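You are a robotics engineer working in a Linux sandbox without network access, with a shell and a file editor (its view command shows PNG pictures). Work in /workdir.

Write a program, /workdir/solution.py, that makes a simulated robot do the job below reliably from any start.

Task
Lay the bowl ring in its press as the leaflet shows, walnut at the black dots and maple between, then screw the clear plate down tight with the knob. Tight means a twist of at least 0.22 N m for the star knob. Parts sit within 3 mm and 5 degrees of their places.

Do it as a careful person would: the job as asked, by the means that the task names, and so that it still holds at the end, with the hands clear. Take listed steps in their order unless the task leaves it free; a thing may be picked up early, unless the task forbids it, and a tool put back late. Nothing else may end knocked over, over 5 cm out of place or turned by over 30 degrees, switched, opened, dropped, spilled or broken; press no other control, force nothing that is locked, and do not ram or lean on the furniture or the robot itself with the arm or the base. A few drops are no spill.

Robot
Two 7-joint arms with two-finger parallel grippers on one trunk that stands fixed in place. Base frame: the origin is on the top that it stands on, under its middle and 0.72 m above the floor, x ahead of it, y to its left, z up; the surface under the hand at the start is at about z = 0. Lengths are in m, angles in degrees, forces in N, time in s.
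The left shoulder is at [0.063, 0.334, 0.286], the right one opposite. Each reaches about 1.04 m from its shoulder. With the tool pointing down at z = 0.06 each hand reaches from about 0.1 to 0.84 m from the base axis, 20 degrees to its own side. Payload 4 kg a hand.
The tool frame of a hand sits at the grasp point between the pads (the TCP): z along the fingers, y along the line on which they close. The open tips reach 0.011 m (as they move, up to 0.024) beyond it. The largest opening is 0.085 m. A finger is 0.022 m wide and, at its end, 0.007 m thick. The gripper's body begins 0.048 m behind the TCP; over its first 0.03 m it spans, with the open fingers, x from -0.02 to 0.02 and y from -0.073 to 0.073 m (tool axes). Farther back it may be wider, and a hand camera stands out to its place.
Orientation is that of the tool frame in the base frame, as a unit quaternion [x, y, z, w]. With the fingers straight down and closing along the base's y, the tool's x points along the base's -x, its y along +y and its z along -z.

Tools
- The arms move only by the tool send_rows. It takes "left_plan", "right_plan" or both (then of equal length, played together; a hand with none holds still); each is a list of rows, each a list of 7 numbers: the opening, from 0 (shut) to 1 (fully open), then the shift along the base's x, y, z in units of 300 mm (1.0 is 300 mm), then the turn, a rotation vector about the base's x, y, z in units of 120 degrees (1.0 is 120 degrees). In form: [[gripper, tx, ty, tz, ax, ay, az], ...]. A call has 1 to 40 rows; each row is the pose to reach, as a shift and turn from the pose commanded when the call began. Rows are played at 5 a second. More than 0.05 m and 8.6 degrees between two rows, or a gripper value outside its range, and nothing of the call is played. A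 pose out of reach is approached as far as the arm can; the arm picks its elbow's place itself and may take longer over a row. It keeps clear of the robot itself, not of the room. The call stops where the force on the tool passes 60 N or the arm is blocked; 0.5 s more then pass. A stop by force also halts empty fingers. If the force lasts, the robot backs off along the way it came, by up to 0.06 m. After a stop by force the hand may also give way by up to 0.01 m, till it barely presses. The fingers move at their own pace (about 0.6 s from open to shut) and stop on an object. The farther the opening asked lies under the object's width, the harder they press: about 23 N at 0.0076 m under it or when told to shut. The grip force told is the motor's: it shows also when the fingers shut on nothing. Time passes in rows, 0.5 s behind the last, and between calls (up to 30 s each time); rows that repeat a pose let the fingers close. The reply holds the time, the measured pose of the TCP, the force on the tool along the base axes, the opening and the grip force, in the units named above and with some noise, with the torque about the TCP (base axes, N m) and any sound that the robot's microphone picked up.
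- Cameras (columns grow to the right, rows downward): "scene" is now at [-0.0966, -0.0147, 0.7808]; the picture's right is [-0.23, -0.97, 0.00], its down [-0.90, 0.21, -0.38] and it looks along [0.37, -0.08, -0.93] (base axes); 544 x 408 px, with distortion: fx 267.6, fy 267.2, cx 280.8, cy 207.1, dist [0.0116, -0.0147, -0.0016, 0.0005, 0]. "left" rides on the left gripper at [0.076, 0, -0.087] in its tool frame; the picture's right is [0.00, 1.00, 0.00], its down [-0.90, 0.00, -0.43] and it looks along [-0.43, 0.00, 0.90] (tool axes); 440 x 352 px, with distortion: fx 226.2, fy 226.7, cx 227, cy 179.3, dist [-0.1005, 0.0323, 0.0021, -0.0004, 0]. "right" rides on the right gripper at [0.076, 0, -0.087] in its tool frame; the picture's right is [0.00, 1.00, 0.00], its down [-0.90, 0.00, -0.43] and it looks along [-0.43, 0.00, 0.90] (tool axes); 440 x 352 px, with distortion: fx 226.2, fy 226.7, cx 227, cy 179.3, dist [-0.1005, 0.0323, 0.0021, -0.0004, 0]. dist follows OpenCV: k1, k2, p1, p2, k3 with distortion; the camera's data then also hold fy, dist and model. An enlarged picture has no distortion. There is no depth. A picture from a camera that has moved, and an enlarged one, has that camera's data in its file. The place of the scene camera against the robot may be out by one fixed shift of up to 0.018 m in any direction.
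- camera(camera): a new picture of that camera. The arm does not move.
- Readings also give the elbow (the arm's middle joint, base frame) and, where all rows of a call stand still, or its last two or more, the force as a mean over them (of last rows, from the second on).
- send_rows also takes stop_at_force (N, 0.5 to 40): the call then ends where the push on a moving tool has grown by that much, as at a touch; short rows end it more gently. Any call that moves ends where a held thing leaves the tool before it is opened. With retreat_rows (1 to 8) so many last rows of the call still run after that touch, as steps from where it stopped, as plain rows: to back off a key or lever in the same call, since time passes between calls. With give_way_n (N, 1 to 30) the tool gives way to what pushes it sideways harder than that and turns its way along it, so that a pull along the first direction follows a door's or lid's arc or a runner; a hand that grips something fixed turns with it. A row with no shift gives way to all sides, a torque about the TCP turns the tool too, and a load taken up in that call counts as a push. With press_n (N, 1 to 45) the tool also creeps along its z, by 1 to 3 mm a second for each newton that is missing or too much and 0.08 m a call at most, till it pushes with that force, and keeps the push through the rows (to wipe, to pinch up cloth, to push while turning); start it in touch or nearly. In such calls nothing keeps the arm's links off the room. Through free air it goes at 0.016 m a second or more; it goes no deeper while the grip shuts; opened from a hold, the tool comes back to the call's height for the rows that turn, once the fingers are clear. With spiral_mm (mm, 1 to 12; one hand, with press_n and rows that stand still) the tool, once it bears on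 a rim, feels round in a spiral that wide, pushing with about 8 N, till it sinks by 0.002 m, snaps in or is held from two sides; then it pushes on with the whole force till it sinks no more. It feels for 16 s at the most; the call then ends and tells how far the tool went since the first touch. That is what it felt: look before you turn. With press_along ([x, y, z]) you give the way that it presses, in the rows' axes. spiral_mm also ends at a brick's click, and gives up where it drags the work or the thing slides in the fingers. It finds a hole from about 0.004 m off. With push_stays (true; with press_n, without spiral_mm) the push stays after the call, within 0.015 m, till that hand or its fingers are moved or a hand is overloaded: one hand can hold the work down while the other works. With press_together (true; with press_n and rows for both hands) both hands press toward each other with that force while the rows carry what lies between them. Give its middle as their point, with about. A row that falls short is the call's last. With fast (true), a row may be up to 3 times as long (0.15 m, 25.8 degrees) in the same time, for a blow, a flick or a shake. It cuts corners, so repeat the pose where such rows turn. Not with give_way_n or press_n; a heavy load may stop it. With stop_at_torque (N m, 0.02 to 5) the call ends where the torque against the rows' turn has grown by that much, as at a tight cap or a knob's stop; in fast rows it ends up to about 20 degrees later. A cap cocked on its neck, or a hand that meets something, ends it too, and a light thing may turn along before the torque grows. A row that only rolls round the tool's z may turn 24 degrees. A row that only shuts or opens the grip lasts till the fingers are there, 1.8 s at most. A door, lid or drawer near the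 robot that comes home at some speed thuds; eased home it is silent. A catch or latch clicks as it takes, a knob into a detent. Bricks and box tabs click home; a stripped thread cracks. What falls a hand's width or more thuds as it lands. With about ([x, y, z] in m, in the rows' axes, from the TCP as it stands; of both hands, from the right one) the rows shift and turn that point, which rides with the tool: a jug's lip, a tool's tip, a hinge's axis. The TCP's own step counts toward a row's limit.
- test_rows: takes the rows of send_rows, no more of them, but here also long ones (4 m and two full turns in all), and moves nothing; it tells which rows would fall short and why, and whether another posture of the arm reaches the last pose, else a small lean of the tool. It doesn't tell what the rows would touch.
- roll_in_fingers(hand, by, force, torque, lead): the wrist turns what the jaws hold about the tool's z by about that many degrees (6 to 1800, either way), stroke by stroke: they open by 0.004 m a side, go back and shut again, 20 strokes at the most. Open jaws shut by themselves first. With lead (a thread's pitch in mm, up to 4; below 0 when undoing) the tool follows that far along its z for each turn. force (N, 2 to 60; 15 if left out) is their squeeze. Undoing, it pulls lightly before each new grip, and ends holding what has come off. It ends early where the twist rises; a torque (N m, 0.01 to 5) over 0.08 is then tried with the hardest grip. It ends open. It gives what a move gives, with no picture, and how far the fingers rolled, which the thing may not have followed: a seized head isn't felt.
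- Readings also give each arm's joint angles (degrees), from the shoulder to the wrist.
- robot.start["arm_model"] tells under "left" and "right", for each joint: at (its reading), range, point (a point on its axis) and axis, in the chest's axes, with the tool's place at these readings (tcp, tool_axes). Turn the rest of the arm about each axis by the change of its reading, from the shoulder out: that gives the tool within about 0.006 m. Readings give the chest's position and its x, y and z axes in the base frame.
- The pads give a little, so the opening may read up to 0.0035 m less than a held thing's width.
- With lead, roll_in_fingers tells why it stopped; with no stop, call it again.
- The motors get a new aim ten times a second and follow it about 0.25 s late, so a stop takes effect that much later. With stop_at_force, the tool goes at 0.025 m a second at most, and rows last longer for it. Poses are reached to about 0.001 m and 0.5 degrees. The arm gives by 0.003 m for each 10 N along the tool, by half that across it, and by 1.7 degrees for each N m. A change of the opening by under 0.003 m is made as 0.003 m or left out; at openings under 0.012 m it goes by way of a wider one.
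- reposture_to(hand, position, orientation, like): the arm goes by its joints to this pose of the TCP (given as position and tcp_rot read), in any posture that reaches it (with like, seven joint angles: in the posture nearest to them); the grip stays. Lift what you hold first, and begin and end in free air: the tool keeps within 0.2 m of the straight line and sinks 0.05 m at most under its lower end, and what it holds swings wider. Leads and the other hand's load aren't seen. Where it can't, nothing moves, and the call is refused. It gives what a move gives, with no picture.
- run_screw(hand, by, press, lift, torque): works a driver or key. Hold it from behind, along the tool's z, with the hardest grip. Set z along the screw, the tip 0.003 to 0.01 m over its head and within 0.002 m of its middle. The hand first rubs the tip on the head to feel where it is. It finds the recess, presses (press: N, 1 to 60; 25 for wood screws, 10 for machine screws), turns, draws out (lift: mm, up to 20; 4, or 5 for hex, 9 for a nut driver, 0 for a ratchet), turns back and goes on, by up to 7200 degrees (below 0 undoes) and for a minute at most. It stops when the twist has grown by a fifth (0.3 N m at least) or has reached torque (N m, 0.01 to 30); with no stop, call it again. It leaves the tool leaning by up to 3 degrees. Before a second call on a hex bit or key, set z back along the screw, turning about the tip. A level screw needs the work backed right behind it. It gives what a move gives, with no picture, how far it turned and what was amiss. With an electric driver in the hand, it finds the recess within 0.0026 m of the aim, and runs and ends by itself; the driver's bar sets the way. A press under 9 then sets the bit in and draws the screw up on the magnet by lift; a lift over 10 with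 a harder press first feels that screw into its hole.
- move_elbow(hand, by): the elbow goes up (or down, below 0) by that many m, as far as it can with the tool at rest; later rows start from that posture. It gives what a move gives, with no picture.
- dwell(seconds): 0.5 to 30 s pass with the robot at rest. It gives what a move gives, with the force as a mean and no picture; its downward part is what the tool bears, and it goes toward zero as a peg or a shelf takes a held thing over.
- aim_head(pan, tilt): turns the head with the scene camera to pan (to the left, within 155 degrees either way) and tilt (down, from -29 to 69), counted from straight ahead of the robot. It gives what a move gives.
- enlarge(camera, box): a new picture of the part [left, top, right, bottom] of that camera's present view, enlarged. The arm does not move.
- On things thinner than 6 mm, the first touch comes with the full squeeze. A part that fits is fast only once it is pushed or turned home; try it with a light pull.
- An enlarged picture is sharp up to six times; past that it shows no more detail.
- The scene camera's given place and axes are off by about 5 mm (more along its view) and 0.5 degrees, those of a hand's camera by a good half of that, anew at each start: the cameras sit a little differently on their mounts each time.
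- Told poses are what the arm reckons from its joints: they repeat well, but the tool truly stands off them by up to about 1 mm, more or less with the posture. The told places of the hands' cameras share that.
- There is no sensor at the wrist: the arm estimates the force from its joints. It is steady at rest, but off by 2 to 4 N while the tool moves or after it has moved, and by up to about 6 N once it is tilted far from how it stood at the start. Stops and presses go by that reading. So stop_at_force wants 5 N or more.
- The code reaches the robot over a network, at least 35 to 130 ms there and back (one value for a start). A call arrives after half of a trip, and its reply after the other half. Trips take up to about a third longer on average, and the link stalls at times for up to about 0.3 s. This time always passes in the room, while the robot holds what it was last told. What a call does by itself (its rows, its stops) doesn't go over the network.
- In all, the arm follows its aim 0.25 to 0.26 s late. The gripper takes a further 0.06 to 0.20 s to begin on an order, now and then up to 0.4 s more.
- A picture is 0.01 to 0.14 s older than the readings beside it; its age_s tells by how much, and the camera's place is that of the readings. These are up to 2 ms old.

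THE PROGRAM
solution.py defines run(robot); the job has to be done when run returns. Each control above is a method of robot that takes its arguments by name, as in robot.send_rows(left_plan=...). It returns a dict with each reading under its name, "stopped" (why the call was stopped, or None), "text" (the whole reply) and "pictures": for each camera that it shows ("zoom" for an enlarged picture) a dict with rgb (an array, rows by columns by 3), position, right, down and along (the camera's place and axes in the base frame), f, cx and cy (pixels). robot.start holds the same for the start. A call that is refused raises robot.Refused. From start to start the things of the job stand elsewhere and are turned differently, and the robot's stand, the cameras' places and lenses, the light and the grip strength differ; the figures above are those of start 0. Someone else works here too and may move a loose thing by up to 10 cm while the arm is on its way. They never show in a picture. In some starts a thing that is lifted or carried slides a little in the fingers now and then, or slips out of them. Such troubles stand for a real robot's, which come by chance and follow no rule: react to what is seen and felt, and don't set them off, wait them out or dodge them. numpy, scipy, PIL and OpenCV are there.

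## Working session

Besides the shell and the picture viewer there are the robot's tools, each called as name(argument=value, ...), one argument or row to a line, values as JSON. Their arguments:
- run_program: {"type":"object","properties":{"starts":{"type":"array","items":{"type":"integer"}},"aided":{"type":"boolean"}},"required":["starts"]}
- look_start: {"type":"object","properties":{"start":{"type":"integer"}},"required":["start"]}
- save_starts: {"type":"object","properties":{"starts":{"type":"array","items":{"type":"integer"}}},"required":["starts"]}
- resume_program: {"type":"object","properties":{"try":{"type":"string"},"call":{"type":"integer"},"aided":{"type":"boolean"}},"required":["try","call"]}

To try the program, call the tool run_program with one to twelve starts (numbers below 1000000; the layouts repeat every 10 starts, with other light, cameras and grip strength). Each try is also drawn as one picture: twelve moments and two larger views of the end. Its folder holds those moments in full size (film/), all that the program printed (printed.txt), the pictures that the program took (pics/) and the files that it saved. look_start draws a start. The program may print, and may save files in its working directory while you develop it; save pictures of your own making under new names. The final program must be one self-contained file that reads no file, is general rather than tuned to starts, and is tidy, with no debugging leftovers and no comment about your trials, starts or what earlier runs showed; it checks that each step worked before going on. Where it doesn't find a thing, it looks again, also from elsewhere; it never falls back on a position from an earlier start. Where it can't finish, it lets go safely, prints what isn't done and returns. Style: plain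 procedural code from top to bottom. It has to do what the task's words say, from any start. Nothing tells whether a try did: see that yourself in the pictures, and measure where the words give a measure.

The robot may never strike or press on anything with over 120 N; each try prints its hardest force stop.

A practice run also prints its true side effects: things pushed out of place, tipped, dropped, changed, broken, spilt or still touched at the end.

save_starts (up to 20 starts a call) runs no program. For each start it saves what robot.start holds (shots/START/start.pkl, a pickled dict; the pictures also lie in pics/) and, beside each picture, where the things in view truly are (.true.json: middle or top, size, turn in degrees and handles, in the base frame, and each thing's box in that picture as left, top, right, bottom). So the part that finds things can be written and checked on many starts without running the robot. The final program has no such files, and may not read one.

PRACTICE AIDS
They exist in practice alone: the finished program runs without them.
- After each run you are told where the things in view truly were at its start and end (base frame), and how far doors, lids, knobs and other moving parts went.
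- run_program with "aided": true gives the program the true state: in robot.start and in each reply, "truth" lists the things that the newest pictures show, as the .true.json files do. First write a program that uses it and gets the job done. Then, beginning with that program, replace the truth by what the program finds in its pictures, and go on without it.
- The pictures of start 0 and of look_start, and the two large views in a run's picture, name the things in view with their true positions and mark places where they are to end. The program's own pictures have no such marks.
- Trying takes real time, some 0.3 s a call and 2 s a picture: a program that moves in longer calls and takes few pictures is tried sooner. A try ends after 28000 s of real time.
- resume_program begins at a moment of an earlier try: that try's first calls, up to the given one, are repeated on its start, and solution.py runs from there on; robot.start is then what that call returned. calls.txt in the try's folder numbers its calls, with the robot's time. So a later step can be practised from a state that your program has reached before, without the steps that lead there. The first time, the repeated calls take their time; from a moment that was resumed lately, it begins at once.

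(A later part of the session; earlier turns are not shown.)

View /workdir/w/a.png

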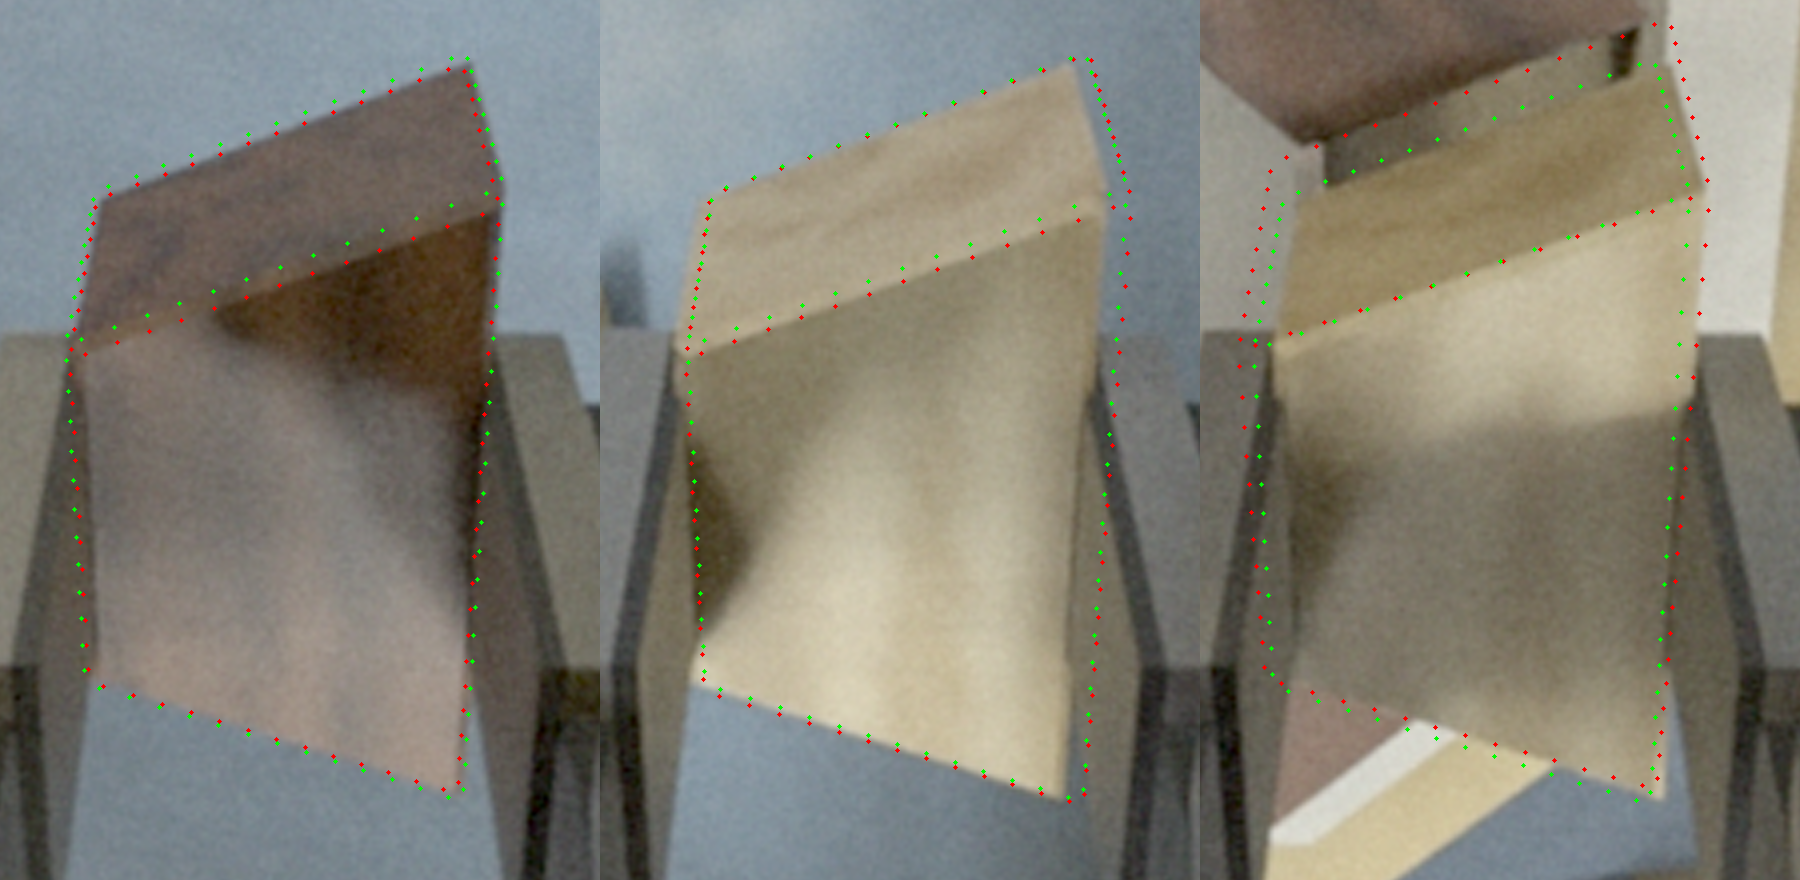

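```bash
cd /workdir; ls; ls src w runs; wc -l src/*; cat src/a_head.py src/b_arm.py src/c_move.py
```

```text
pics
runs
shots
solution.py
src
start0
w
runs:
002_start0
003_start5
004_start5
005_start3
006_start15
007_start0
008_start0
009_start5
010_start5

src:
a_head.py
b_arm.py
c_move.py
d_see.py
dev.py
e_parts.py
x1.py

w:
a.png
body.py
geo.pkl
geo.py
geo2.py
geo3.py
kin.py
lib.py
m0.png
m1.png
m2.png
mont.py
sol.py
t1.py
t2.py
t3.py
t4.py
t5.py
t6.py
t7.py
   80 src/a_head.py
  152 src/b_arm.py
   53 src/c_move.py
  176 src/d_see.py
   28 src/dev.py
  188 src/e_parts.py
   28 src/x1.py
  705 total
"""Lay the segmented bowl ring in its press and screw the clear plate down.

Lengths are in metres, angles in degrees, forces in newtons. A pose is a pair
of a position and a rotation matrix in the base frame.
"""
from itertools import combinations
from types import SimpleNamespace

import cv2
import numpy as np
from scipy.optimize import least_squares
from scipy.sparse.csgraph import dijkstra
from scipy.spatial.transform import Rotation

# The robot.
SIDE = {"left": 1, "right": -1}
OTHER = {"left": "right", "right": "left"}
SHOULDER = {hand: np.array([0.06, 0.33 * side, 0.2858]) for hand, side in SIDE.items()}
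UPPER_ARM, FOREARM, WRIST_TO_TCP = 0.4208, 0.3144, 0.3095
JOINT_LOW = np.array([-165, -118, -165, 14, -165, -110, -165])
JOINT_HIGH = np.array([165, 118, 165, 141, 165, 110, 165])
FULL_OPENING = 0.085
FINGER_TIP = 0.024
# Balls (x, y, z, radius) that cover the hand, in its tool frame, and the trunk.
HAND_BALLS = np.array(
    [[0, 0, z, 0.047] for z in (-0.26, -0.21, -0.16)]
    + [[0, 0, -0.11, 0.043], [0.076, 0, -0.095, 0.028], [0.05, 0, -0.145, 0.038]]
    + [[0, y, -0.06, 0.032] for y in (-0.034, 0.034)]
    + [[0, y, -0.015, 0.022] for y in (-0.022, 0.022)]
    + [[0, y, 0.012, 0.014] for y in (-0.02, 0.02)])
TRUNK_BALLS = np.array(
    [[0, 0, 0.015, 0.053], [0.045, 0, 0.065, 0.037], [-0.045, 0, 0.09, 0.04],
     [-0.09, 0, 0.11, 0.048], [-0.13, 0, 0.85, 0.13]]
    + [[0.042 - 0.26 * z, 0, z, 0.028] for z in np.arange(0.1, 0.76, 0.04)])

# The bench.
LEAFLET_HALF_WIDTH, LEAFLET_HEIGHT, LEAFLET_DEPTH, LEAFLET_LEAN = 0.21, 0.265, 0.195, 28.7
SHELF_DEPTH, SHELF_UNDERSIDE = 0.155, 0.55
HOVER = 0.125
# Wood and red plastic exceed the blue top by this much in the logarithm of red over blue.
WARM = 0.44

# The press.
BOARD_HALF, BOARD_TOP, FENCE_TOP, ROD_TOP = 0.095, 0.018, 0.025, 0.074
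DOT_CIRCLE, DOT_RADIUS, SLOT_CIRCLE = 0.072, 0.0044, 0.04975
THREAD_PITCH_MM = 1.25


class Trouble(Exception):
    """A step did not work."""


# ---------------------------------------------------------------- geometry

def turn(axes, angles):
    return Rotation.from_euler(axes, angles, degrees=True).as_matrix()


def level(heading):
    """Horizontal unit vector."""
    return np.array([np.cos(np.radians(heading)), np.sin(np.radians(heading)), 0.0])


def heading_of(vector):
    return np.degrees(np.arctan2(vector[1], vector[0]))


def wrap(angle, period=360):
    return (angle + period / 2) % period - period / 2


def up(height):
    return np.array([0.0, 0.0, height])


def pointing_down(closing, pitch=0, roll=0):
    """Tool axes with the fingers down and closing along the given heading."""
    return turn("ZYX", [closing - 90, 180 + pitch, roll])


# ---------------------------------------------------------------- arm planning

def arm_chain(hand, joints):
    """Elbow, wrist, TCP and tool axes for each row of joint angles."""
    q = np.atleast_2d(joints) * np.array([-1, 0, 1, 0, 1, 0, 1]) * SIDE[hand]
    q[:, 1::2] = np.atleast_2d(joints)[:, 1::2]
    q[:, 6] += 180
    axes = turn("ZY", q[:, :2])
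    elbow = SHOULDER[hand] + UPPER_ARM * axes[:, :, 2]
    axes = axes @ turn("ZY", q[:, 2:4])
    wrist = elbow + FOREARM * axes[:, :, 2]
    axes = axes @ turn("ZYZ", q[:, 4:])
    return elbow, wrist, wrist + WRIST_TO_TCP * axes[:, :, 2], axes


def solve_arm(hand, position, axes, swivel):
    """Joint angles for a tool pose, the elbow swung aside by swivel; None out of reach."""
    reach = position - WRIST_TO_TCP * axes[:, 2] - SHOULDER[hand]
    length = np.linalg.norm(reach)
    if not 0.24 < length < UPPER_ARM + FOREARM:
        return None
    line = reach / length
    over = up(1) - line[2] * line
    over /= np.linalg.norm(over)
    out = level(swivel)[0] * over + level(swivel)[1] * np.cross(over, line)
    part = (UPPER_ARM ** 2 - FOREARM ** 2 + length ** 2) / (2 * length)
    upper = part * line + np.sqrt(UPPER_ARM ** 2 - part ** 2) * out
    frame, q = np.eye(3), []
    for link, near in ((upper, heading_of(reach)), (reach - upper, 0), (axes[:, 2], 0)):
        link = frame.T @ link
        twist, bend = heading_of(link), heading_of([link[2], np.hypot(link[0], link[1])])
        if abs(wrap(twist - near)) > 90:
            twist, bend = wrap(twist + 180), -bend
        q += [twist, bend]
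        frame = frame @ turn("ZY", [twist, bend])
    q = np.array(q + [heading_of(-frame.T @ axes[:, 0])])
    q[::2] *= SIDE[hand] * np.array([-1, 1, 1, 1])
    return q if np.all((q > JOINT_LOW) & (q < JOINT_HIGH)) else None


def column_balls(hand):
    return np.array([[*SHOULDER[hand][:2], z, 0.05 if z < 0.25 else 0.065]
                     for z in np.linspace(0.03, 0.286, 8)])


def arm_balls(hand, joints, tool_balls):
    """Centres and radii of balls that cover the moving links; the hand's come last."""
    elbow, wrist, tcp, axes = arm_chain(hand, joints)
    links = [SHOULDER[hand] + t * (elbow - SHOULDER[hand]) for t in np.linspace(0.2, 1, 7)]
    links += [elbow + t * (wrist - elbow) for t in np.linspace(0.2, 1, 5)]
    tool = tcp[:, None] + np.einsum("nij,kj->nki", axes, tool_balls[:, :3])
    radii = [0.052] * 6 + [0.065] + [0.047] * 4 + [0.056] + list(tool_balls[:, 3])
    return np.concatenate([np.stack(links, 1), tool], 1), np.array(radii)


def ball_gap(centres, radii, balls):
    gaps = np.linalg.norm(centres[:, :, None] - balls[:, :3], axis=3) - balls[:, 3]
    return (gaps.min(2) - radii).min(1)


def clearance(job, hand, joints, other_joints=None):
    """Least distance of the arm from the room and the rest of the robot, for each posture."""
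    tool_balls = np.vstack([HAND_BALLS, job.load])
    centres, radii = arm_balls(hand, joints, tool_balls)
    other = OTHER[hand]
    if other_joints is None:
        other_joints = job.reading[other + "_joint angles"]
    theirs, their_radii = arm_balls(other, other_joints, HAND_BALLS)
    robot = np.vstack([TRUNK_BALLS, column_balls(other), np.c_[theirs[0], their_radii]])
    first = len(radii) - len(tool_balls)
    gaps = [ball_gap(centres, radii, robot),
            ball_gap(centres[:, first:], radii[first:], column_balls(hand))]
    z = centres[..., 2]
    to_wall = (job.wall.middle - centres) @ job.wall.normal
    room = np.minimum(to_wall, np.maximum(to_wall - SHELF_DEPTH, SHELF_UNDERSIDE - z))
    offset = centres - job.leaflet.middle
    behind = offset @ job.leaflet.normal
    aside = np.abs(offset @ np.cross(up(1), job.leaflet.normal))
    face = z * level(LEAFLET_LEAN)[1] - behind * level(LEAFLET_LEAN)[0]
    leaflet = np.max([face, z - LEAFLET_HEIGHT, aside - LEAFLET_HALF_WIDTH,
                      behind - LEAFLET_DEPTH], axis=0)
    gaps.append((np.minimum(room, leaflet) - radii).min(1))
    return np.min(gaps, axis=0)


def best_posture(job, hand, position, axes, other_joints=None):
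    """Joint angles for a pose with the elbow high and clear, and their cost."""
    options = [(swivel, solve_arm(hand, position, axes, swivel))
               for swivel in (0, -12, 12, -25, 25, -40, 40, -55, 55)]
    options = [(swivel, q) for swivel, q in options if q is not None]
    if not options:
        return None, np.inf
    gaps = clearance(job, hand, np.array([q for _, q in options]), other_joints)
    costs = np.abs([swivel for swivel, _ in options]) / 25 + 150 * np.maximum(0, 0.025 - gaps)
    costs[gaps < 0.004] = np.inf
    best = int(np.argmin(costs))
    return (options[best][1] if np.isfinite(costs[best]) else None), costs[best]


def leg_is_clear(job, hand, start, end, margin, floor):
    """Whether the straight way between two postures, joint by joint, is free."""
    steps = np.linspace(0, 1, 3 + int(np.abs(end - start).max() / 2.5))[:, None]
    joints = start + steps * (end - start)
    tcp = arm_chain(hand, joints)[2]
    bow = np.linalg.norm(tcp - tcp[0] - steps * (tcp[-1] - tcp[0]), axis=1).max()
    lowest = max(floor, min(tcp[0, 2], tcp[-1, 2]) - 0.035)
    if bow > 0.13 or tcp[:, 2].min() < lowest:
        return False
    gaps = clearance(job, hand, joints)
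    away = np.minimum(steps, 1 - steps)[:, 0] * np.abs(end - start).max()
    return bool(np.all(gaps >= np.minimum(0.015, margin + away * 0.0005)))


def plan_route(job, hand, goal):
    """Postures that lead from the present one to the goal, found on a random road map."""
    nodes = [np.array(job.reading[hand + "_joint angles"], float), goal]
    ends = arm_chain(hand, np.array(nodes))[2]
    margin = min(0.015, clearance(job, hand, np.array(nodes)).min() - 0.004)
    floor = min(HOVER, ends[:, 2].min()) - 0.01
    checked = {}
    for count in (2, 30, 70, 140):
        while len(nodes) < count:
            share = job.random.choice([0, 1, job.random.random()])
            position = ends[0] + share * (ends[1] - ends[0]) + job.random.normal(0, 0.1, 3)
            position[2] = job.random.uniform(HOVER, 0.3)
            axes = pointing_down(heading_of(position - SHOULDER[hand]) - 90)
            q = solve_arm(hand, position, axes, job.random.normal(0, 22))
            if q is not None:
                q[6] = nodes[0][6] + job.random.random() * (goal[6] - nodes[0][6])
                if clearance(job, hand, q)[0] > 0.02:
                    nodes.append(q)
        steps = np.abs(np.array(nodes)[:, None] - np.array(nodes))
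        costs = steps.max(2) + 0.2 * steps.sum(2) + 15
        while True:
            for (i, j), clear in checked.items():
                if not clear:
                    costs[i, j] = costs[j, i] = 0
            before = dijkstra(costs, indices=1, return_predecessors=True)[1]
            if before[0] < 0:
                break
            path = [0]
            while path[-1] != 1:
                path.append(int(before[path[-1]]))
            legs = list(zip(path, path[1:]))
            for i, j in legs:
                if (i, j) not in checked:
                    checked[i, j] = leg_is_clear(job, hand, nodes[i], nodes[j], margin, floor)
            if all(checked[leg] for leg in legs):
                return [nodes[i] for i in path[1:]]
    raise Trouble(f"the {hand} arm has no clear way")


# ---------------------------------------------------------------- moving

def tool_pose(job, hand):
    return (np.array(job.reading[hand + "_position"]),
            Rotation.from_quat(job.reading[hand + "_tcp_rot"]).as_matrix())


def note(job, hand, reply, aim=None):
    """Keep a reply's readings and the pose that the hand is now commanded to."""
    job.reading.update(reply)
    job.aim[hand] = tool_pose(job, hand) if aim is None or reply["stopped"] else aim
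    return reply


def travel(job, hand, position, axes, goal=None):
    """Go through free air to a pose."""
    if goal is None:
        goal = best_posture(job, hand, position, axes)[0]
    if goal is None:
        raise Trouble(f"the {hand} hand cannot reach {np.round(position, 3)}")
    route = plan_route(job, hand, goal)
    _, _, positions, all_axes = arm_chain(hand, np.array(route))
    for q, aim in zip(route, zip(positions, all_axes)):
        try:
            reply = job.robot.reposture_to(
                hand=hand, position=aim[0].tolist(), like=q.tolist(),
                orientation=Rotation.from_matrix(aim[1]).as_quat().tolist())
        except job.robot.Refused as refusal:
            raise Trouble(f"the {hand} arm refused its way: {refusal}")
        if note(job, hand, reply, aim)["stopped"]:
            raise Trouble(reply["stopped"])


def move(job, hand, position, axes=None, step=0.02, rest=0, **options):
    """Move the tool in a straight line."""
    start, start_axes = job.aim[hand]
    axes = start_axes if axes is None else axes
    shift = position - start
    twist = Rotation.from_matrix(axes @ start_axes.T).as_rotvec(degrees=True)
    count = int(np.clip(max(np.linalg.norm(shift) / step, np.linalg.norm(twist) / 6) + 1, 1, 36))
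    shares = list(np.arange(1, count + 1) / count) + [1] * rest
    rows = [[job.opening[hand] / FULL_OPENING, *(share * shift / 0.3), *(share * twist / 120)]
            for share in shares]
    reply = job.robot.send_rows(**{hand + "_plan": np.array(rows).tolist()}, **options)
    return note(job, hand, reply, None if "press_n" in options else (position, axes))


def set_opening(job, hand, width):
    job.opening[hand] = width
    move(job, hand, job.aim[hand][0], rest=2)
    return job.reading[hand + "_width"]
```

```bash
cd /workdir; cat src/d_see.py src/e_parts.py
```

```text
# ---------------------------------------------------------------- pictures

def project(picture, points):
    """Pixels at which points of the base frame show."""
    offset = np.asarray(points, float) - picture["position"]
    depth = np.maximum(offset @ picture["along"], 1e-3)
    x, y = offset @ picture["right"] / depth, offset @ picture["down"] / depth
    if "dist" in picture:
        k1, k2, p1, p2, k3 = picture["dist"]
        r2 = np.minimum(x * x + y * y, 2.5)
        gain = 1 + r2 * (k1 + r2 * (k2 + r2 * k3))
        x, y = (x * gain + 2 * p1 * x * y + p2 * (r2 + 2 * x * x),
                y * gain + 2 * p2 * x * y + p1 * (r2 + 2 * y * y))
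    return np.stack([picture["f"] * x + picture["cx"],
                     picture.get("fy", picture["f"]) * y + picture["cy"]], -1)


def sample(image, pixels):
    """An image's values at a grid of pixels; NaN outside it."""
    pixels = np.clip(pixels, -9999, 9999).astype(np.float32)
    return cv2.remap(image.astype(np.float32), pixels[..., 0], pixels[..., 1], cv2.INTER_LINEAR,
                     borderValue=(np.nan,) * 3)


def remounted(picture, error):
    """The picture with its camera shifted and turned by a mounting error, in its own axes."""
    axes = np.c_[picture["right"], picture["down"], picture["along"]]
    right, down, along = (axes @ Rotation.from_rotvec(error[3:]).as_matrix()).T
    return dict(picture, position=picture["position"] + axes @ error[:3],
                right=right, down=down, along=along)


def take_picture(job, camera, target=None, radius=None):
    """A whole picture, or one enlarged to show that radius around a target."""
    picture = job.robot.camera(camera=camera)["pictures"][camera] if target is None else None
    if picture is None:
        lens = camera_now(job, camera)
        height, width = lens["rgb"].shape[:2]
        half = lens["f"] * radius / ((target - lens["position"]) @ lens["along"])
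        half = np.minimum(half * np.array([width / height, 1]), [width / 2, height / 2])
        middle = np.clip(project(lens, target), half, np.array([width, height]) - half)
        box = np.clip(np.r_[middle - half, middle + half], 0, [width, height] * 2)
        picture = job.robot.enlarge(camera=camera, box=box.round().tolist())["pictures"]["zoom"]
    return remounted(picture, job.mount_error[camera])


def camera_now(job, camera):
    """The data of a camera as it stands, worked out from an earlier picture."""
    lens = job.lens[camera]
    if camera == "scene":
        return lens
    position, axes = tool_pose(job, camera)
    return dict(lens, position=position + axes @ lens["position"],
                **{key: axes @ lens[key] for key in ("right", "down", "along")})


def ground_grid(middle, half_x, half_y, cell):
    """A level grid of points; rows run along x, columns along y."""
    x, y = np.meshgrid(np.arange(-half_x, half_x, cell), np.arange(-half_y, half_y, cell),
                       indexing="ij")
    return middle + np.stack([x, y, np.zeros_like(x)], -1)


def disc(size):
    return cv2.getStructuringElement(cv2.MORPH_ELLIPSE, (size, size))


def tints(rgb):
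    """Red over blue, red over green and brightness, as logarithms."""
    log = np.log(np.asarray(rgb, np.float32) + 4)
    return np.stack([log[..., 0] - log[..., 2], log[..., 0] - log[..., 1], log[..., 1]], -1)


def tints_against_bench(picture):
    """The picture's tints less those of the blue bench top, which cancels the light's cast."""
    image = tints(picture["rgb"])
    pixels = image.reshape(-1, 3)
    pixels = pixels[pixels[:, 2] > np.percentile(pixels[:, 2], 20)]
    blue = pixels[pixels[:, 0] < np.percentile(pixels[:, 0], 4) + 0.17]
    return image - np.median(blue, axis=0)


def fill_outline(picture, points):
    """Mask of the pixels that a convex body covers."""
    mask = np.zeros(picture["rgb"].shape[:2], np.uint8)
    pixels = np.clip(project(picture, points), -3000, 3000)
    return cv2.fillConvexPoly(mask, cv2.convexHull((pixels * 8).round().astype(np.int32)), 1,
                              shift=3) > 0


def prism(outline, bottom, top):
    return np.array([[x, y, z] for z in (bottom, top) for x, y in outline])


def polygon(radius, corners, first=0.0):
    return [radius * level(first + 360 * k / corners)[:2] for k in range(corners)]


def placed(points, pose):
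    return pose[0] + points @ pose[1].T


# ---------------------------------------------------------------- the room and the press

def strongest_line(points, length):
    """The line across the view, of at most that length, which most points lie on."""
    best = (0, None)
    for heading in np.arange(-30, 30.1, 1.0):
        ahead, aside = points @ level(heading), points @ level(heading + 90)
        for distance in np.unique((ahead / 0.004).round()) * 0.004:
            on = np.sort(aside[np.abs(ahead - distance) < 0.005])
            if len(on) > best[0]:
                counts = np.searchsorted(on, on + length) - np.arange(len(on))
                first = int(counts.argmax())
                if counts[first] > best[0]:
                    best = (counts[first], (heading, distance, on[first:first + counts[first]]))
    if best[0] < 30:
        return None
    heading, distance, on = best[1]
    middle = distance * level(heading) + (on[0] + on[-1]) / 2 * level(heading + 90)
    return SimpleNamespace(middle=middle, normal=level(heading), half_width=length - np.ptp(on) / 2)


def find_room(picture):
    """The wall and the foot of the leaflet: where the blue bench top ends, away from the robot."""
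    grid = ground_grid(np.array([0.65, 0, 0]), 0.4, 0.9, 0.005)
    view = sample(tints_against_bench(picture), project(picture, grid))
    blue = (view[..., 0] < 0.2) & (view[..., 2] > -0.8)
    ends = blue[:-11] & blue[2:-9] & blue[3:-8] & ~blue[4:-7] & ~blue[5:-6]
    white = (view[5:-6, :, 0] < 0.55) & (view[5:-6, :, 2] > 0.3)
    wood = view[11:, :, 0] > 0.65
    points = grid[2:-9]
    return strongest_line(points[ends & wood & ~white], 2.0), \
        strongest_line(points[ends & white], 2 * LEAFLET_HALF_WIDTH + 0.01)


def find_press(picture):
    """The middle of the press: a white hub and a white fence on a yellow board."""
    cell = 0.004
    grid = ground_grid(np.array([0.25, 0, FENCE_TOP]), 0.45, 0.7, cell)
    warm = np.nan_to_num(sample(tints_against_bench(picture), project(picture, grid))[..., 0])
    radius = np.linalg.norm(ground_grid(np.zeros(3), 0.102, 0.102, cell) + [0.002, 0.002, 0], axis=2)
    bands = [cv2.filter2D(warm, -1, band / band.sum(), borderType=cv2.BORDER_CONSTANT)
             for band in (np.float32((radius > a) & (radius < b))
                          for a, b in ((0, 0.03), (0.042, 0.06), (0.069, 0.079), (0.087, 0.096)))]
    score = np.minimum(bands[1], bands[3]) - np.maximum(bands[0], bands[2])
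    best = np.unravel_index(score.argmax(), score.shape)
    return grid[best] * [1, 1, 0] if score[best] > 0.15 else None


def find_dots(picture, middle):
    """Pixels of the four black dots on the fence, and the heading of the first; None if unseen."""
    cell = 0.0007
    grid = ground_grid(middle + up(FENCE_TOP), 0.1, 0.1, cell)
    view = sample(picture["rgb"].max(2), project(picture, grid))
    view = np.nan_to_num(view, nan=np.nanmedian(view))
    around = cv2.morphologyEx(view, cv2.MORPH_CLOSE, disc(19))
    dark = cv2.GaussianBlur(1 - view / np.maximum(around, 1), (0, 0), 3)
    peaks = (dark == cv2.dilate(dark, np.ones((15, 15)))) & (dark > 0.4)
    peaks &= np.abs(np.linalg.norm(grid - middle, axis=2) - np.hypot(DOT_CIRCLE, FENCE_TOP)) < 0.014
    spots = []
    for row, column in np.argwhere(peaks):
        window = np.s_[max(row - 9, 0):row + 10, max(column - 9, 0):column + 10]
        weight = np.clip((0.7 - view[window] / around[row, column]) / 0.3, 0, 1)
        if 0.5 < weight.sum() * cell ** 2 / (np.pi * DOT_RADIUS ** 2) < 1.6:
            spots.append(np.tensordot(weight, grid[window], 2) / weight.sum())
    for four in combinations(spots, 4):
        centre = np.mean(four, axis=0)
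        four = np.array(sorted(four, key=lambda spot: heading_of(spot - centre)))
        headings = np.array([heading_of(spot - centre) for spot in four]) - 90 * np.arange(4)
        if np.ptp(headings) < 3 and np.allclose(np.linalg.norm(four - centre, axis=1),
                                                DOT_CIRCLE, atol=0.004):
            return four
    return None


# ---------------------------------------------------------------- the loose parts

def shape_of(kind):
    """The body of a part that the fingers take: a prism about the part's origin.

    A segment's x points at its long side. Height is that of the origin over
    the part's underside; depth is how far the finger tips go past the origin.
    """
    if kind == "plate":
        return SimpleNamespace(outline=polygon(0.017, 24), half=0.009, height=0.019, depth=0.005,
                               width=0.034, radius=0.071, headings=[0], grips=range(0, 360, 20))
    if kind == "knob":
        star = [(0.0201 + 0.0016 * np.cos(np.radians(6 * a))) * level(a)[:2]
                for a in range(0, 360, 10)]
        return SimpleNamespace(outline=star, half=0.0065, height=0.0165, depth=0.008,
                               width=0.039, radius=0.022, headings=range(0, 60, 10),
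                               grips=range(30, 360, 60))
    trapezoid = [(0.014, -0.026), (0.014, 0.026), (-0.014, 0.0144), (-0.014, -0.0144)]
    return SimpleNamespace(outline=trapezoid, half=0.011, height=0.011, depth=0.001,
                           width=0.028, radius=0.03, headings=range(0, 360, 10), grips=(0, 180))


def corners_of(kind):
    shape = shape_of(kind)
    return prism(shape.outline, -shape.half, shape.half)


def press_mask(job, picture):
    press = (job.press, turn("Z", job.press_heading))
    board = prism(polygon(np.sqrt(2) * (BOARD_HALF + 0.001), 4, 45), 0, BOARD_TOP)
    ring = prism(polygon(0.07, 8, 22.5), BOARD_TOP, BOARD_TOP + 0.022)
    return fill_outline(picture, placed(board, press)) | fill_outline(picture, placed(ring, press))


def kind_of(warm, red, bright):
    """The part that has these tints against the bench."""
    redness = red - 0.4 * warm
    if redness > 0.27:
        return "knob"
    if redness - 0.1 * bright > 0.055:
        return "walnut"
    return "plate" if warm - 0.3 * bright > 0.68 else "maple"


def spot_parts(job, picture):
    """The loose parts that a picture shows on the bench, with their rough places."""
    cell = 0.002
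    grid = ground_grid(np.array([0.25, 0, 0.014]), 0.55, 0.9, cell)
    pixels = project(picture, grid)
    view = cv2.GaussianBlur(sample(tints_against_bench(picture), pixels), (0, 0), 0.7)
    offset = grid - job.leaflet.middle
    hidden = (offset @ job.leaflet.normal > 0) & (
        np.abs(offset @ np.cross(up(1), job.leaflet.normal)) < job.leaflet.half_width)
    hidden |= ~(sample(press_mask(job, picture), pixels) < 0.5)
    hidden |= (grid - job.wall.middle) @ job.wall.normal > 0
    warm = (view[..., 0] > WARM) & (view[..., 2] > -1.5) & ~hidden
    solid = cv2.morphologyEx(np.uint8(warm), cv2.MORPH_OPEN, disc(7))
    count, labels, boxes, _ = cv2.connectedComponentsWithStats(solid)
    parts = []
    for label in range(1, count):
        left, top, wide, high, area = boxes[label]
        if not 3.5e-4 < area * cell ** 2 < 5.5e-3 or max(wide, high) * cell > 0.13:
            continue
        window = np.s_[max(top - 12, 0):top + high + 12, max(left - 12, 0):left + wide + 12]
        blob = np.uint8(labels[window] == label)
        around = view[window][(cv2.dilate(blob, disc(21)) > cv2.dilate(blob, disc(7)))
                              & ~hidden[window]]
        tint = np.median(view[window][cv2.erode(blob, disc(3)) > 0], axis=0)
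        bench = around[around[:, 0] < 0.2]
        if len(bench) > 0.25 * len(around):
            tint[2] -= 0.5 * np.median(bench[:, 2])
        kind = kind_of(*tint)
        if len(bench) > 0.25 * len(around) or (kind == "plate" and np.mean(around[:, 0] < WARM) > 0.7):
            parts.append(SimpleNamespace(kind=kind, position=grid[window][blob > 0].mean(0), tint=tint))
    return parts


def match_outline(job, picture, kind, near, rests):
    """For each way of resting, the pose near a place whose outline best covers the part's tint."""
    cell, height = 0.001, 0.014
    grid = ground_grid(near * [1, 1, 0] + up(height), 0.075, 0.075, cell)
    pixels = project(picture, grid)
    view = sample(tints_against_bench(picture), pixels)
    votes = np.clip((view[..., 0] - WARM + 0.08) / 0.1, -1, 1)
    votes[~(sample(press_mask(job, picture), pixels) < 0.5) | ~(view[..., 2] > -1.6)] = -0.1
    votes = np.nan_to_num(votes)
    eye, matches = picture["position"], []
    for rest_axes, rest_height in rests:
        best = (-np.inf,)
        for heading in shape_of(kind).headings:
            pose = (grid[75, 75] * [1, 1, 0] + up(rest_height), turn("Z", heading) @ rest_axes)
            corners = placed(corners_of(kind), pose)
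            flat = eye + (corners - eye) * (height - eye[2]) / (corners[:, 2:] - eye[2])
            outline = ((flat - grid[30, 30])[:, 1::-1] / cell * 8).round().astype(np.int32)
            body = cv2.fillConvexPoly(np.zeros((91, 91), np.float32), cv2.convexHull(outline), 1,
                                      shift=3)
            template = body - 0.5 * (cv2.dilate(body, disc(7)) - body)
            scores = cv2.matchTemplate(votes, template, cv2.TM_CCORR)
            row, column = np.unravel_index(scores.argmax(), scores.shape)
            if scores[row, column] > best[0]:
                cover = np.mean(votes[row:row + 91, column:column + 91][body > 0] > 0)
                shift = cell * np.array([row - 30, column - 30, 0])
                best = (scores[row, column], cover, (pose[0] + shift, pose[1]))
        matches.append(best)
    return matches


def visible_edges(kind, pose, eye):
    """Points on the edges that show from the eye, and the edges' directions, in part axes."""
    shape, corners = shape_of(kind), corners_of(kind)
    eye, count = (eye - pose[0]) @ pose[1], len(shape.outline)
    after = (np.arange(count) + 1) % count
    normals = np.cross(corners[after] - corners[:count], up(1))
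    facing = np.sum(normals * (eye - corners[:count]), axis=1) > 0
    edges = []
    for i, j in enumerate(after):
        if facing[i] or eye[2] < -shape.half:
            edges.append(corners[[i, j]])
        if facing[i] or eye[2] > shape.half:
            edges.append(corners[[count + i, count + j]])
        if facing[i] != facing[j] or (count == 4 and facing[i]):
            edges.append(corners[[j, count + j]])
    if kind == "plate":
        hole = prism(polygon(0.0043, 16), shape.half, shape.half)
        edges += [hole[[i, i + 1]] for i in range(16)]
    points, directions = [], []
    for start, end in edges:
        pieces = 1 + int(np.linalg.norm(end - start) / 0.0025)
        points += [start + (k + 0.5) / pieces * (end - start) for k in range(pieces)]
        directions += [(end - start) / np.linalg.norm(end - start)] * pieces
    return np.array(points), np.array(directions)


def fit_edges(picture, kind, pose, slides, hinge, reach):
    """Slide a part along two directions and turn it about an axis till its edges fit the picture.

    Gives the pose and a measure of the fit between 0 and 1.
    """
    log = np.log(picture["rgb"].astype(np.float32) + 15)
    colours = np.stack([log.mean(2), 1.5 * (log[..., 0] - log[..., 2]),
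                        2.5 * (log[..., 0] + log[..., 2] - 2 * log[..., 1]) / 2], -1)
    scale = picture["f"] / ((pose[0] - picture["position"]) @ picture["along"])
    step = min(0.001, reach / 3)
    while step > 0.00008:
        blur = max(0.9, 0.5 * step * scale)
        smooth = cv2.GaussianBlur(colours, (0, 0), blur)
        slope_v, slope_u = np.gradient(smooth * 2.5 * blur, axis=(0, 1))
        points, directions = visible_edges(kind, pose, picture["position"])
        offsets = np.arange(-round(reach / step), round(reach / step) + 1) * step
        trials = np.stack(np.meshgrid(offsets, offsets, offsets), -1).reshape(-1, 3)
        positions = pose[0] + trials[:, :2] @ np.array(slides)
        all_axes = Rotation.from_rotvec(trials[:, 2:] / 0.028 * hinge).as_matrix() @ pose[1]
        pixels, ahead = (project(picture, positions[:, None] + p @ all_axes.transpose(0, 2, 1))
                         for p in (points, points + 0.001 * directions))
        along = ahead - pixels
        along /= np.linalg.norm(along, axis=2, keepdims=True) + 1e-9
        across = sample(slope_u, pixels) * along[..., 1:] - sample(slope_v, pixels) * along[..., :1]
        contrast = np.nan_to_num(np.linalg.norm(across, axis=2))
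        scores = np.mean(contrast / (contrast + 0.2), axis=1)
        best = int(scores.argmax())
        pose, reach, step = (positions[best], all_axes[best]), 1.6 * step, 0.4 * step
    return pose, scores[best]


def rests_of(kind):
    """The ways in which a part can rest on a level top: its axes, and the height of its origin."""
    rests = [(np.eye(3), shape_of(kind).height)]
    if kind in ("walnut", "maple"):
        for face in (0, 180, 112.5):
            axes = turn("YZ", [90, -face])
            rests.append((axes, -(corners_of(kind) @ axes[2]).min()))
    return rests


def locate_part(job, picture, part):
    """The exact pose of a part that was spotted in a picture; None if nothing of its shape fits."""
    matches = match_outline(job, picture, part.kind, part.position, rests_of(part.kind))
    best = None
    for index, (score, cover, pose) in enumerate(matches):
        if cover > 0.7 and score > 0.85 * max(match[0] for match in matches):
            pose, fit = fit_edges(picture, part.kind, pose, np.eye(3)[:2], up(1), 0.004)
            fit += 0.03 * (index == 0)
            if best is None or fit > best.fit:
                best = SimpleNamespace(kind=part.kind, position=pose[0], axes=pose[1], fit=fit,
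                                       flat=index == 0)
    return best
```

```bash
cd /workdir; cat src/x1.py src/dev.py; cat w/lib.py; cat w/geo.py; cat w/mont.py
```

```text
def run(robot):
    job=SimpleNamespace(robot=robot,reading=dict(robot.start),aim={},opening={'left':0.085,'right':0.085},load=np.zeros((0,4)),random=np.random.default_rng(0))
    job.wall=SimpleNamespace(middle=np.array([0.79,0,0]),normal=level(0))
    job.leaflet=SimpleNamespace(middle=np.array([0.622,0.121,0])-0.0965*level(-6),normal=level(-6))
    for h in SIDE: job.aim[h]=tool_pose(job,h)
    def zoom(hand,z=2,c=(227,179)):
        robot.enlarge(camera=hand,box=[max(0,c[0]-220/z),c[1]-176/z,min(440,c[0]+220/z),min(352,c[1]+176/z)])
    travel(job,'left',np.array([0.03,0.75,0.25]),pointing_down(0))
    h='right'; C=np.array([0.31,0.15,0])
    for (x,y,yaw),a,flip in (((0.357,0.035,149),180,0),((0.446,-0.12,-165),270,0),((0.16,-0.042,-91),225,0)):
        out=yaw+90
        R=pointing_down(out+flip)
        if best_posture(job,h,np.array([x,y,HOVER]),R)[0] is None or best_posture(job,h,C+up(HOVER),pointing_down(a+flip))[0] is None: flip=180
        R=pointing_down(out+flip)
        set_opening(job,h,0.046)
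        travel(job,h,np.array([x,y,HOVER]),R); zoom(h,1); zoom(h,2.5,(227,160))
        move(job,h,np.array([x,y,0.055]));move(job,h,np.array([x,y,0.034]),stop_at_force=8)
        set_opening(job,h,0.019)
        move(job,h,np.array([x,y,HOVER])); zoom(h,2,(227,215))
        P=C+SLOT_CIRCLE*level(a); R=pointing_down(a+flip)
        travel(job,h,P+up(HOVER),R); zoom(h,2,(227,215))
        move(job,h,P+up(0.08),rest=2); zoom(h,2,(227,215))
        for k in range(3): move(job,h,P+up(0.08),rest=2)
        move(job,h,P+up(0.048),stop_at_force=10); zoom(h,2,(227,215))
        u=np.array([0.31,0.15,0.08]); pic=robot.start['pictures']['scene']; d=u-pic['position']; c=np.array([d@pic['right'],d@pic['down']])/(d@pic['along'])*pic['f']+[pic['cx'],pic['cy']]
        robot.enlarge(camera='scene',box=[c[0]-60,c[1]-60,c[0]+60,c[1]+30])
        set_opening(job,h,0.034)
        move(job,h,P+up(HOVER)); zoom(h,2,(227,160))


import pickle, time
_run = run
class _Proxy:
    def __init__(s, robot):
        s._r = robot; s.start = robot.start; s.Refused = robot.Refused; s.log = [('start', {}, robot.start)]
    def __getattr__(s, name):
        def call(**kw):
            try:
                r = getattr(s._r, name)(**kw)
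            except s._r.Refused as e:
                print('   REFUSED', name, e); raise
            s.log.append((name, kw, r))
            h = kw.get('hand') or ('left' if 'left_plan' in kw else 'right')
            if h + '_position' in r:
                extra = [l for l in r['text'].split('\n') if not l.startswith(('left_', 'right_', 'chest', 'head', 'time', 'left joints', 'right joints'))]
                print('   #%d %s %.1fs %s' % (len(s.log) - 1, name[:5], r['time_s'], h[0]), r[h + '_position'], r[h + '_ft_force'], r[h + '_width'], r[h + '_grip_force'], [int(a) for a in r[h + '_joint angles']], *extra)
            else:
                print('   #%d %s' % (len(s.log) - 1, name), r['text'][:200] if name == 'test_rows' else '')
            return r
        return call
def run(robot):
    p = _Proxy(robot); t = time.time()
    try:
        _run(p)
    finally:
        pickle.dump(p.log, open('log.pkl', 'wb')); print('real', round(time.time() - t))
import numpy as np, cv2, pickle, json
from scipy.spatial.transform import Rotation as Rot
def project(pic,P):
    P=np.asarray(P,float); d=P-pic['position']
    z=d@pic['along']; x=d@pic['right']/z; y=d@pic['down']/z
    if 'dist' in pic:
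        k1,k2,p1,p2,k3=pic['dist']; r2=x*x+y*y; g=1+k1*r2+k2*r2**2+k3*r2**3
        x,y=x*g+2*p1*x*y+p2*(r2+2*x*x), y*g+p1*(r2+2*y*y)+2*p2*x*y
    return np.stack([pic['f']*x+pic['cx'],pic.get('fy',pic['f'])*y+pic['cy']],-1)
def ortho(pic,x0,x1,y0,y1,res,z=0):
    xs=np.arange(x1,x0,-res); ys=np.arange(y1,y0,-res)
    X,Y=np.meshgrid(xs,ys,indexing='ij')
    uv=project(pic,np.stack([X,Y,np.full_like(X,z)],-1)).astype(np.float32)
    return cv2.remap(pic['rgb'],uv[...,0],uv[...,1],cv2.INTER_CUBIC)
def load(f): return [list(r['pictures'].values())[0] for t,r in pickle.load(open(f,'rb')) if t in('zoom','cam')]
def ray(p,uv):
    K=np.array([[p['f'],0,p['cx']],[0,p.get('fy',p['f']),p['cy']],[0,0,1]])
    x,y=cv2.undistortPoints(np.array([[uv]],float),K,p.get('dist',np.zeros(5)))[0,0]
    d=p['along']+x*p['right']+y*p['down']; return p['position'],d/np.linalg.norm(d)
def onz(r,z): return (r[0]+r[1]*(z-r[0][2])/r[1][2]).round(3)
def ony(r,y): return (r[0]+r[1]*(y-r[0][1])/r[1][1]).round(3)
import sys; sys.path.insert(0,'w')
from lib import *
from scipy.optimize import least_squares
def load(f):
    return [list(r['pictures'].values())[0] for t,r in pickle.load(open(f,'rb')) if t in('zoom','cam')]
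def corr(pic,e):
    R=np.c_[pic['right'],pic['down'],pic['along']]
    Q=Rot.from_rotvec(R@e[3:6]).as_matrix(); p=dict(pic)
    p['position']=pic['position']+R@e[:3]
    for k in('right','down','along'): p[k]=Q@pic[k]
    return p
def dots(x):
    a=np.radians(x[3]+np.arange(4)*90); return np.c_[x[0]+x[4]*np.cos(a),x[1]+x[4]*np.sin(a),np.full(4,x[2])]
sets=[(load('runs/006_start15/log.pkl'),[0,1,2,3,4,5,6,7,9,10],(0.311,0.151)),(load('runs/004_start5/log.pkl'),range(7),(0.311,0.151)),(load('runs/005_start3/log.pkl'),[0,1,2,3,6],(0.161,0.201))]
OBS=[]
for V,ids,c in sets:
    x0=np.array([*c,0.025,0,0.071]); obs=[]
    for i in ids:
        pic=V[i]; g=pic['rgb'].astype(float).mean(2)
        n,lab,stt,cen=cv2.connectedComponentsWithStats(((pic["rgb"].max(2)<75)&(np.ptp(pic["rgb"],axis=2)<20)).astype(np.uint8))
        for k,uv in enumerate(project(pic,dots(x0))):
            d=np.linalg.norm(cen-uv,axis=1); d[(stt[:,4]<20)|(stt[:,4]>1400)]=99; j=d.argmin()
            if d[j]<pic['f']*0.04 and 15<uv[1]<337:
                m=cv2.dilate((lab==j).astype(np.uint8),np.ones((5,5)))>0
                hi=np.percentile(g[m],90)*0.85
                w=np.clip((hi-g)/(hi-g[lab==j].mean()*1.2),0,1)*m
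                Y,X=np.mgrid[:g.shape[0],:g.shape[1]]
                obs.append((i,k,np.array([(w*X).sum(),(w*Y).sum()])/w.sum()))
    OBS.append(obs)
def res(x):
    out=[]
    for s,(V,ids,c) in enumerate(sets):
        y=x[2+9*s:11+9*s]; D=dots([y[0],y[1],x[0],y[2],x[1]])
        out+=[project(corr(V[i],y[3:]),D[k])-uv for i,k,uv in OBS[s]]+[y[3:6]/0.003*0.5,y[6:]/0.005*0.5]
    return np.concatenate(out)
x=np.r_[0.025,0.071,np.concatenate([np.r_[c,np.zeros(7)] for V,i,c in sets])]
s=least_squares(res,x,x_scale='jac',loss='soft_l1')
if __name__=='__main__':
  print(s.x[:2],[len(o) for o in OBS],np.median(abs(s.fun)))
  for k in range(3):
    y=s.x[2+9*k:11+9*k]; print(y[:3].round(5),(y[3:6]*1000).round(2),np.degrees(y[6:]).round(2))
  pickle.dump([([corr(p,s.x[5+9*k:11+9*k]) for p in sets[k][0]],s.x[2+9*k:5+9*k]) for k in range(3)],open('w/geo.pkl','wb'))
import sys
from PIL import Image
def mont(files,out,cols=3,scale=1):
    ims=[Image.open(f).convert('RGB') for f in files]
    w=max(i.width for i in ims);h=max(i.height for i in ims)
    rows=(len(ims)+cols-1)//cols
    W=Image.new('RGB',(w*cols,h*rows))
    for k,i in enumerate(ims): W.paste(i,((k%cols)*w,(k//cols)*h))
    if scale!=1: W=W.resize((int(W.width*scale),int(W.height*scale)),Image.LANCZOS)
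    W.save(out)
if __name__=='__main__':
    mont(sys.argv[4:],sys.argv[1],int(sys.argv[2]),float(sys.argv[3]))
```

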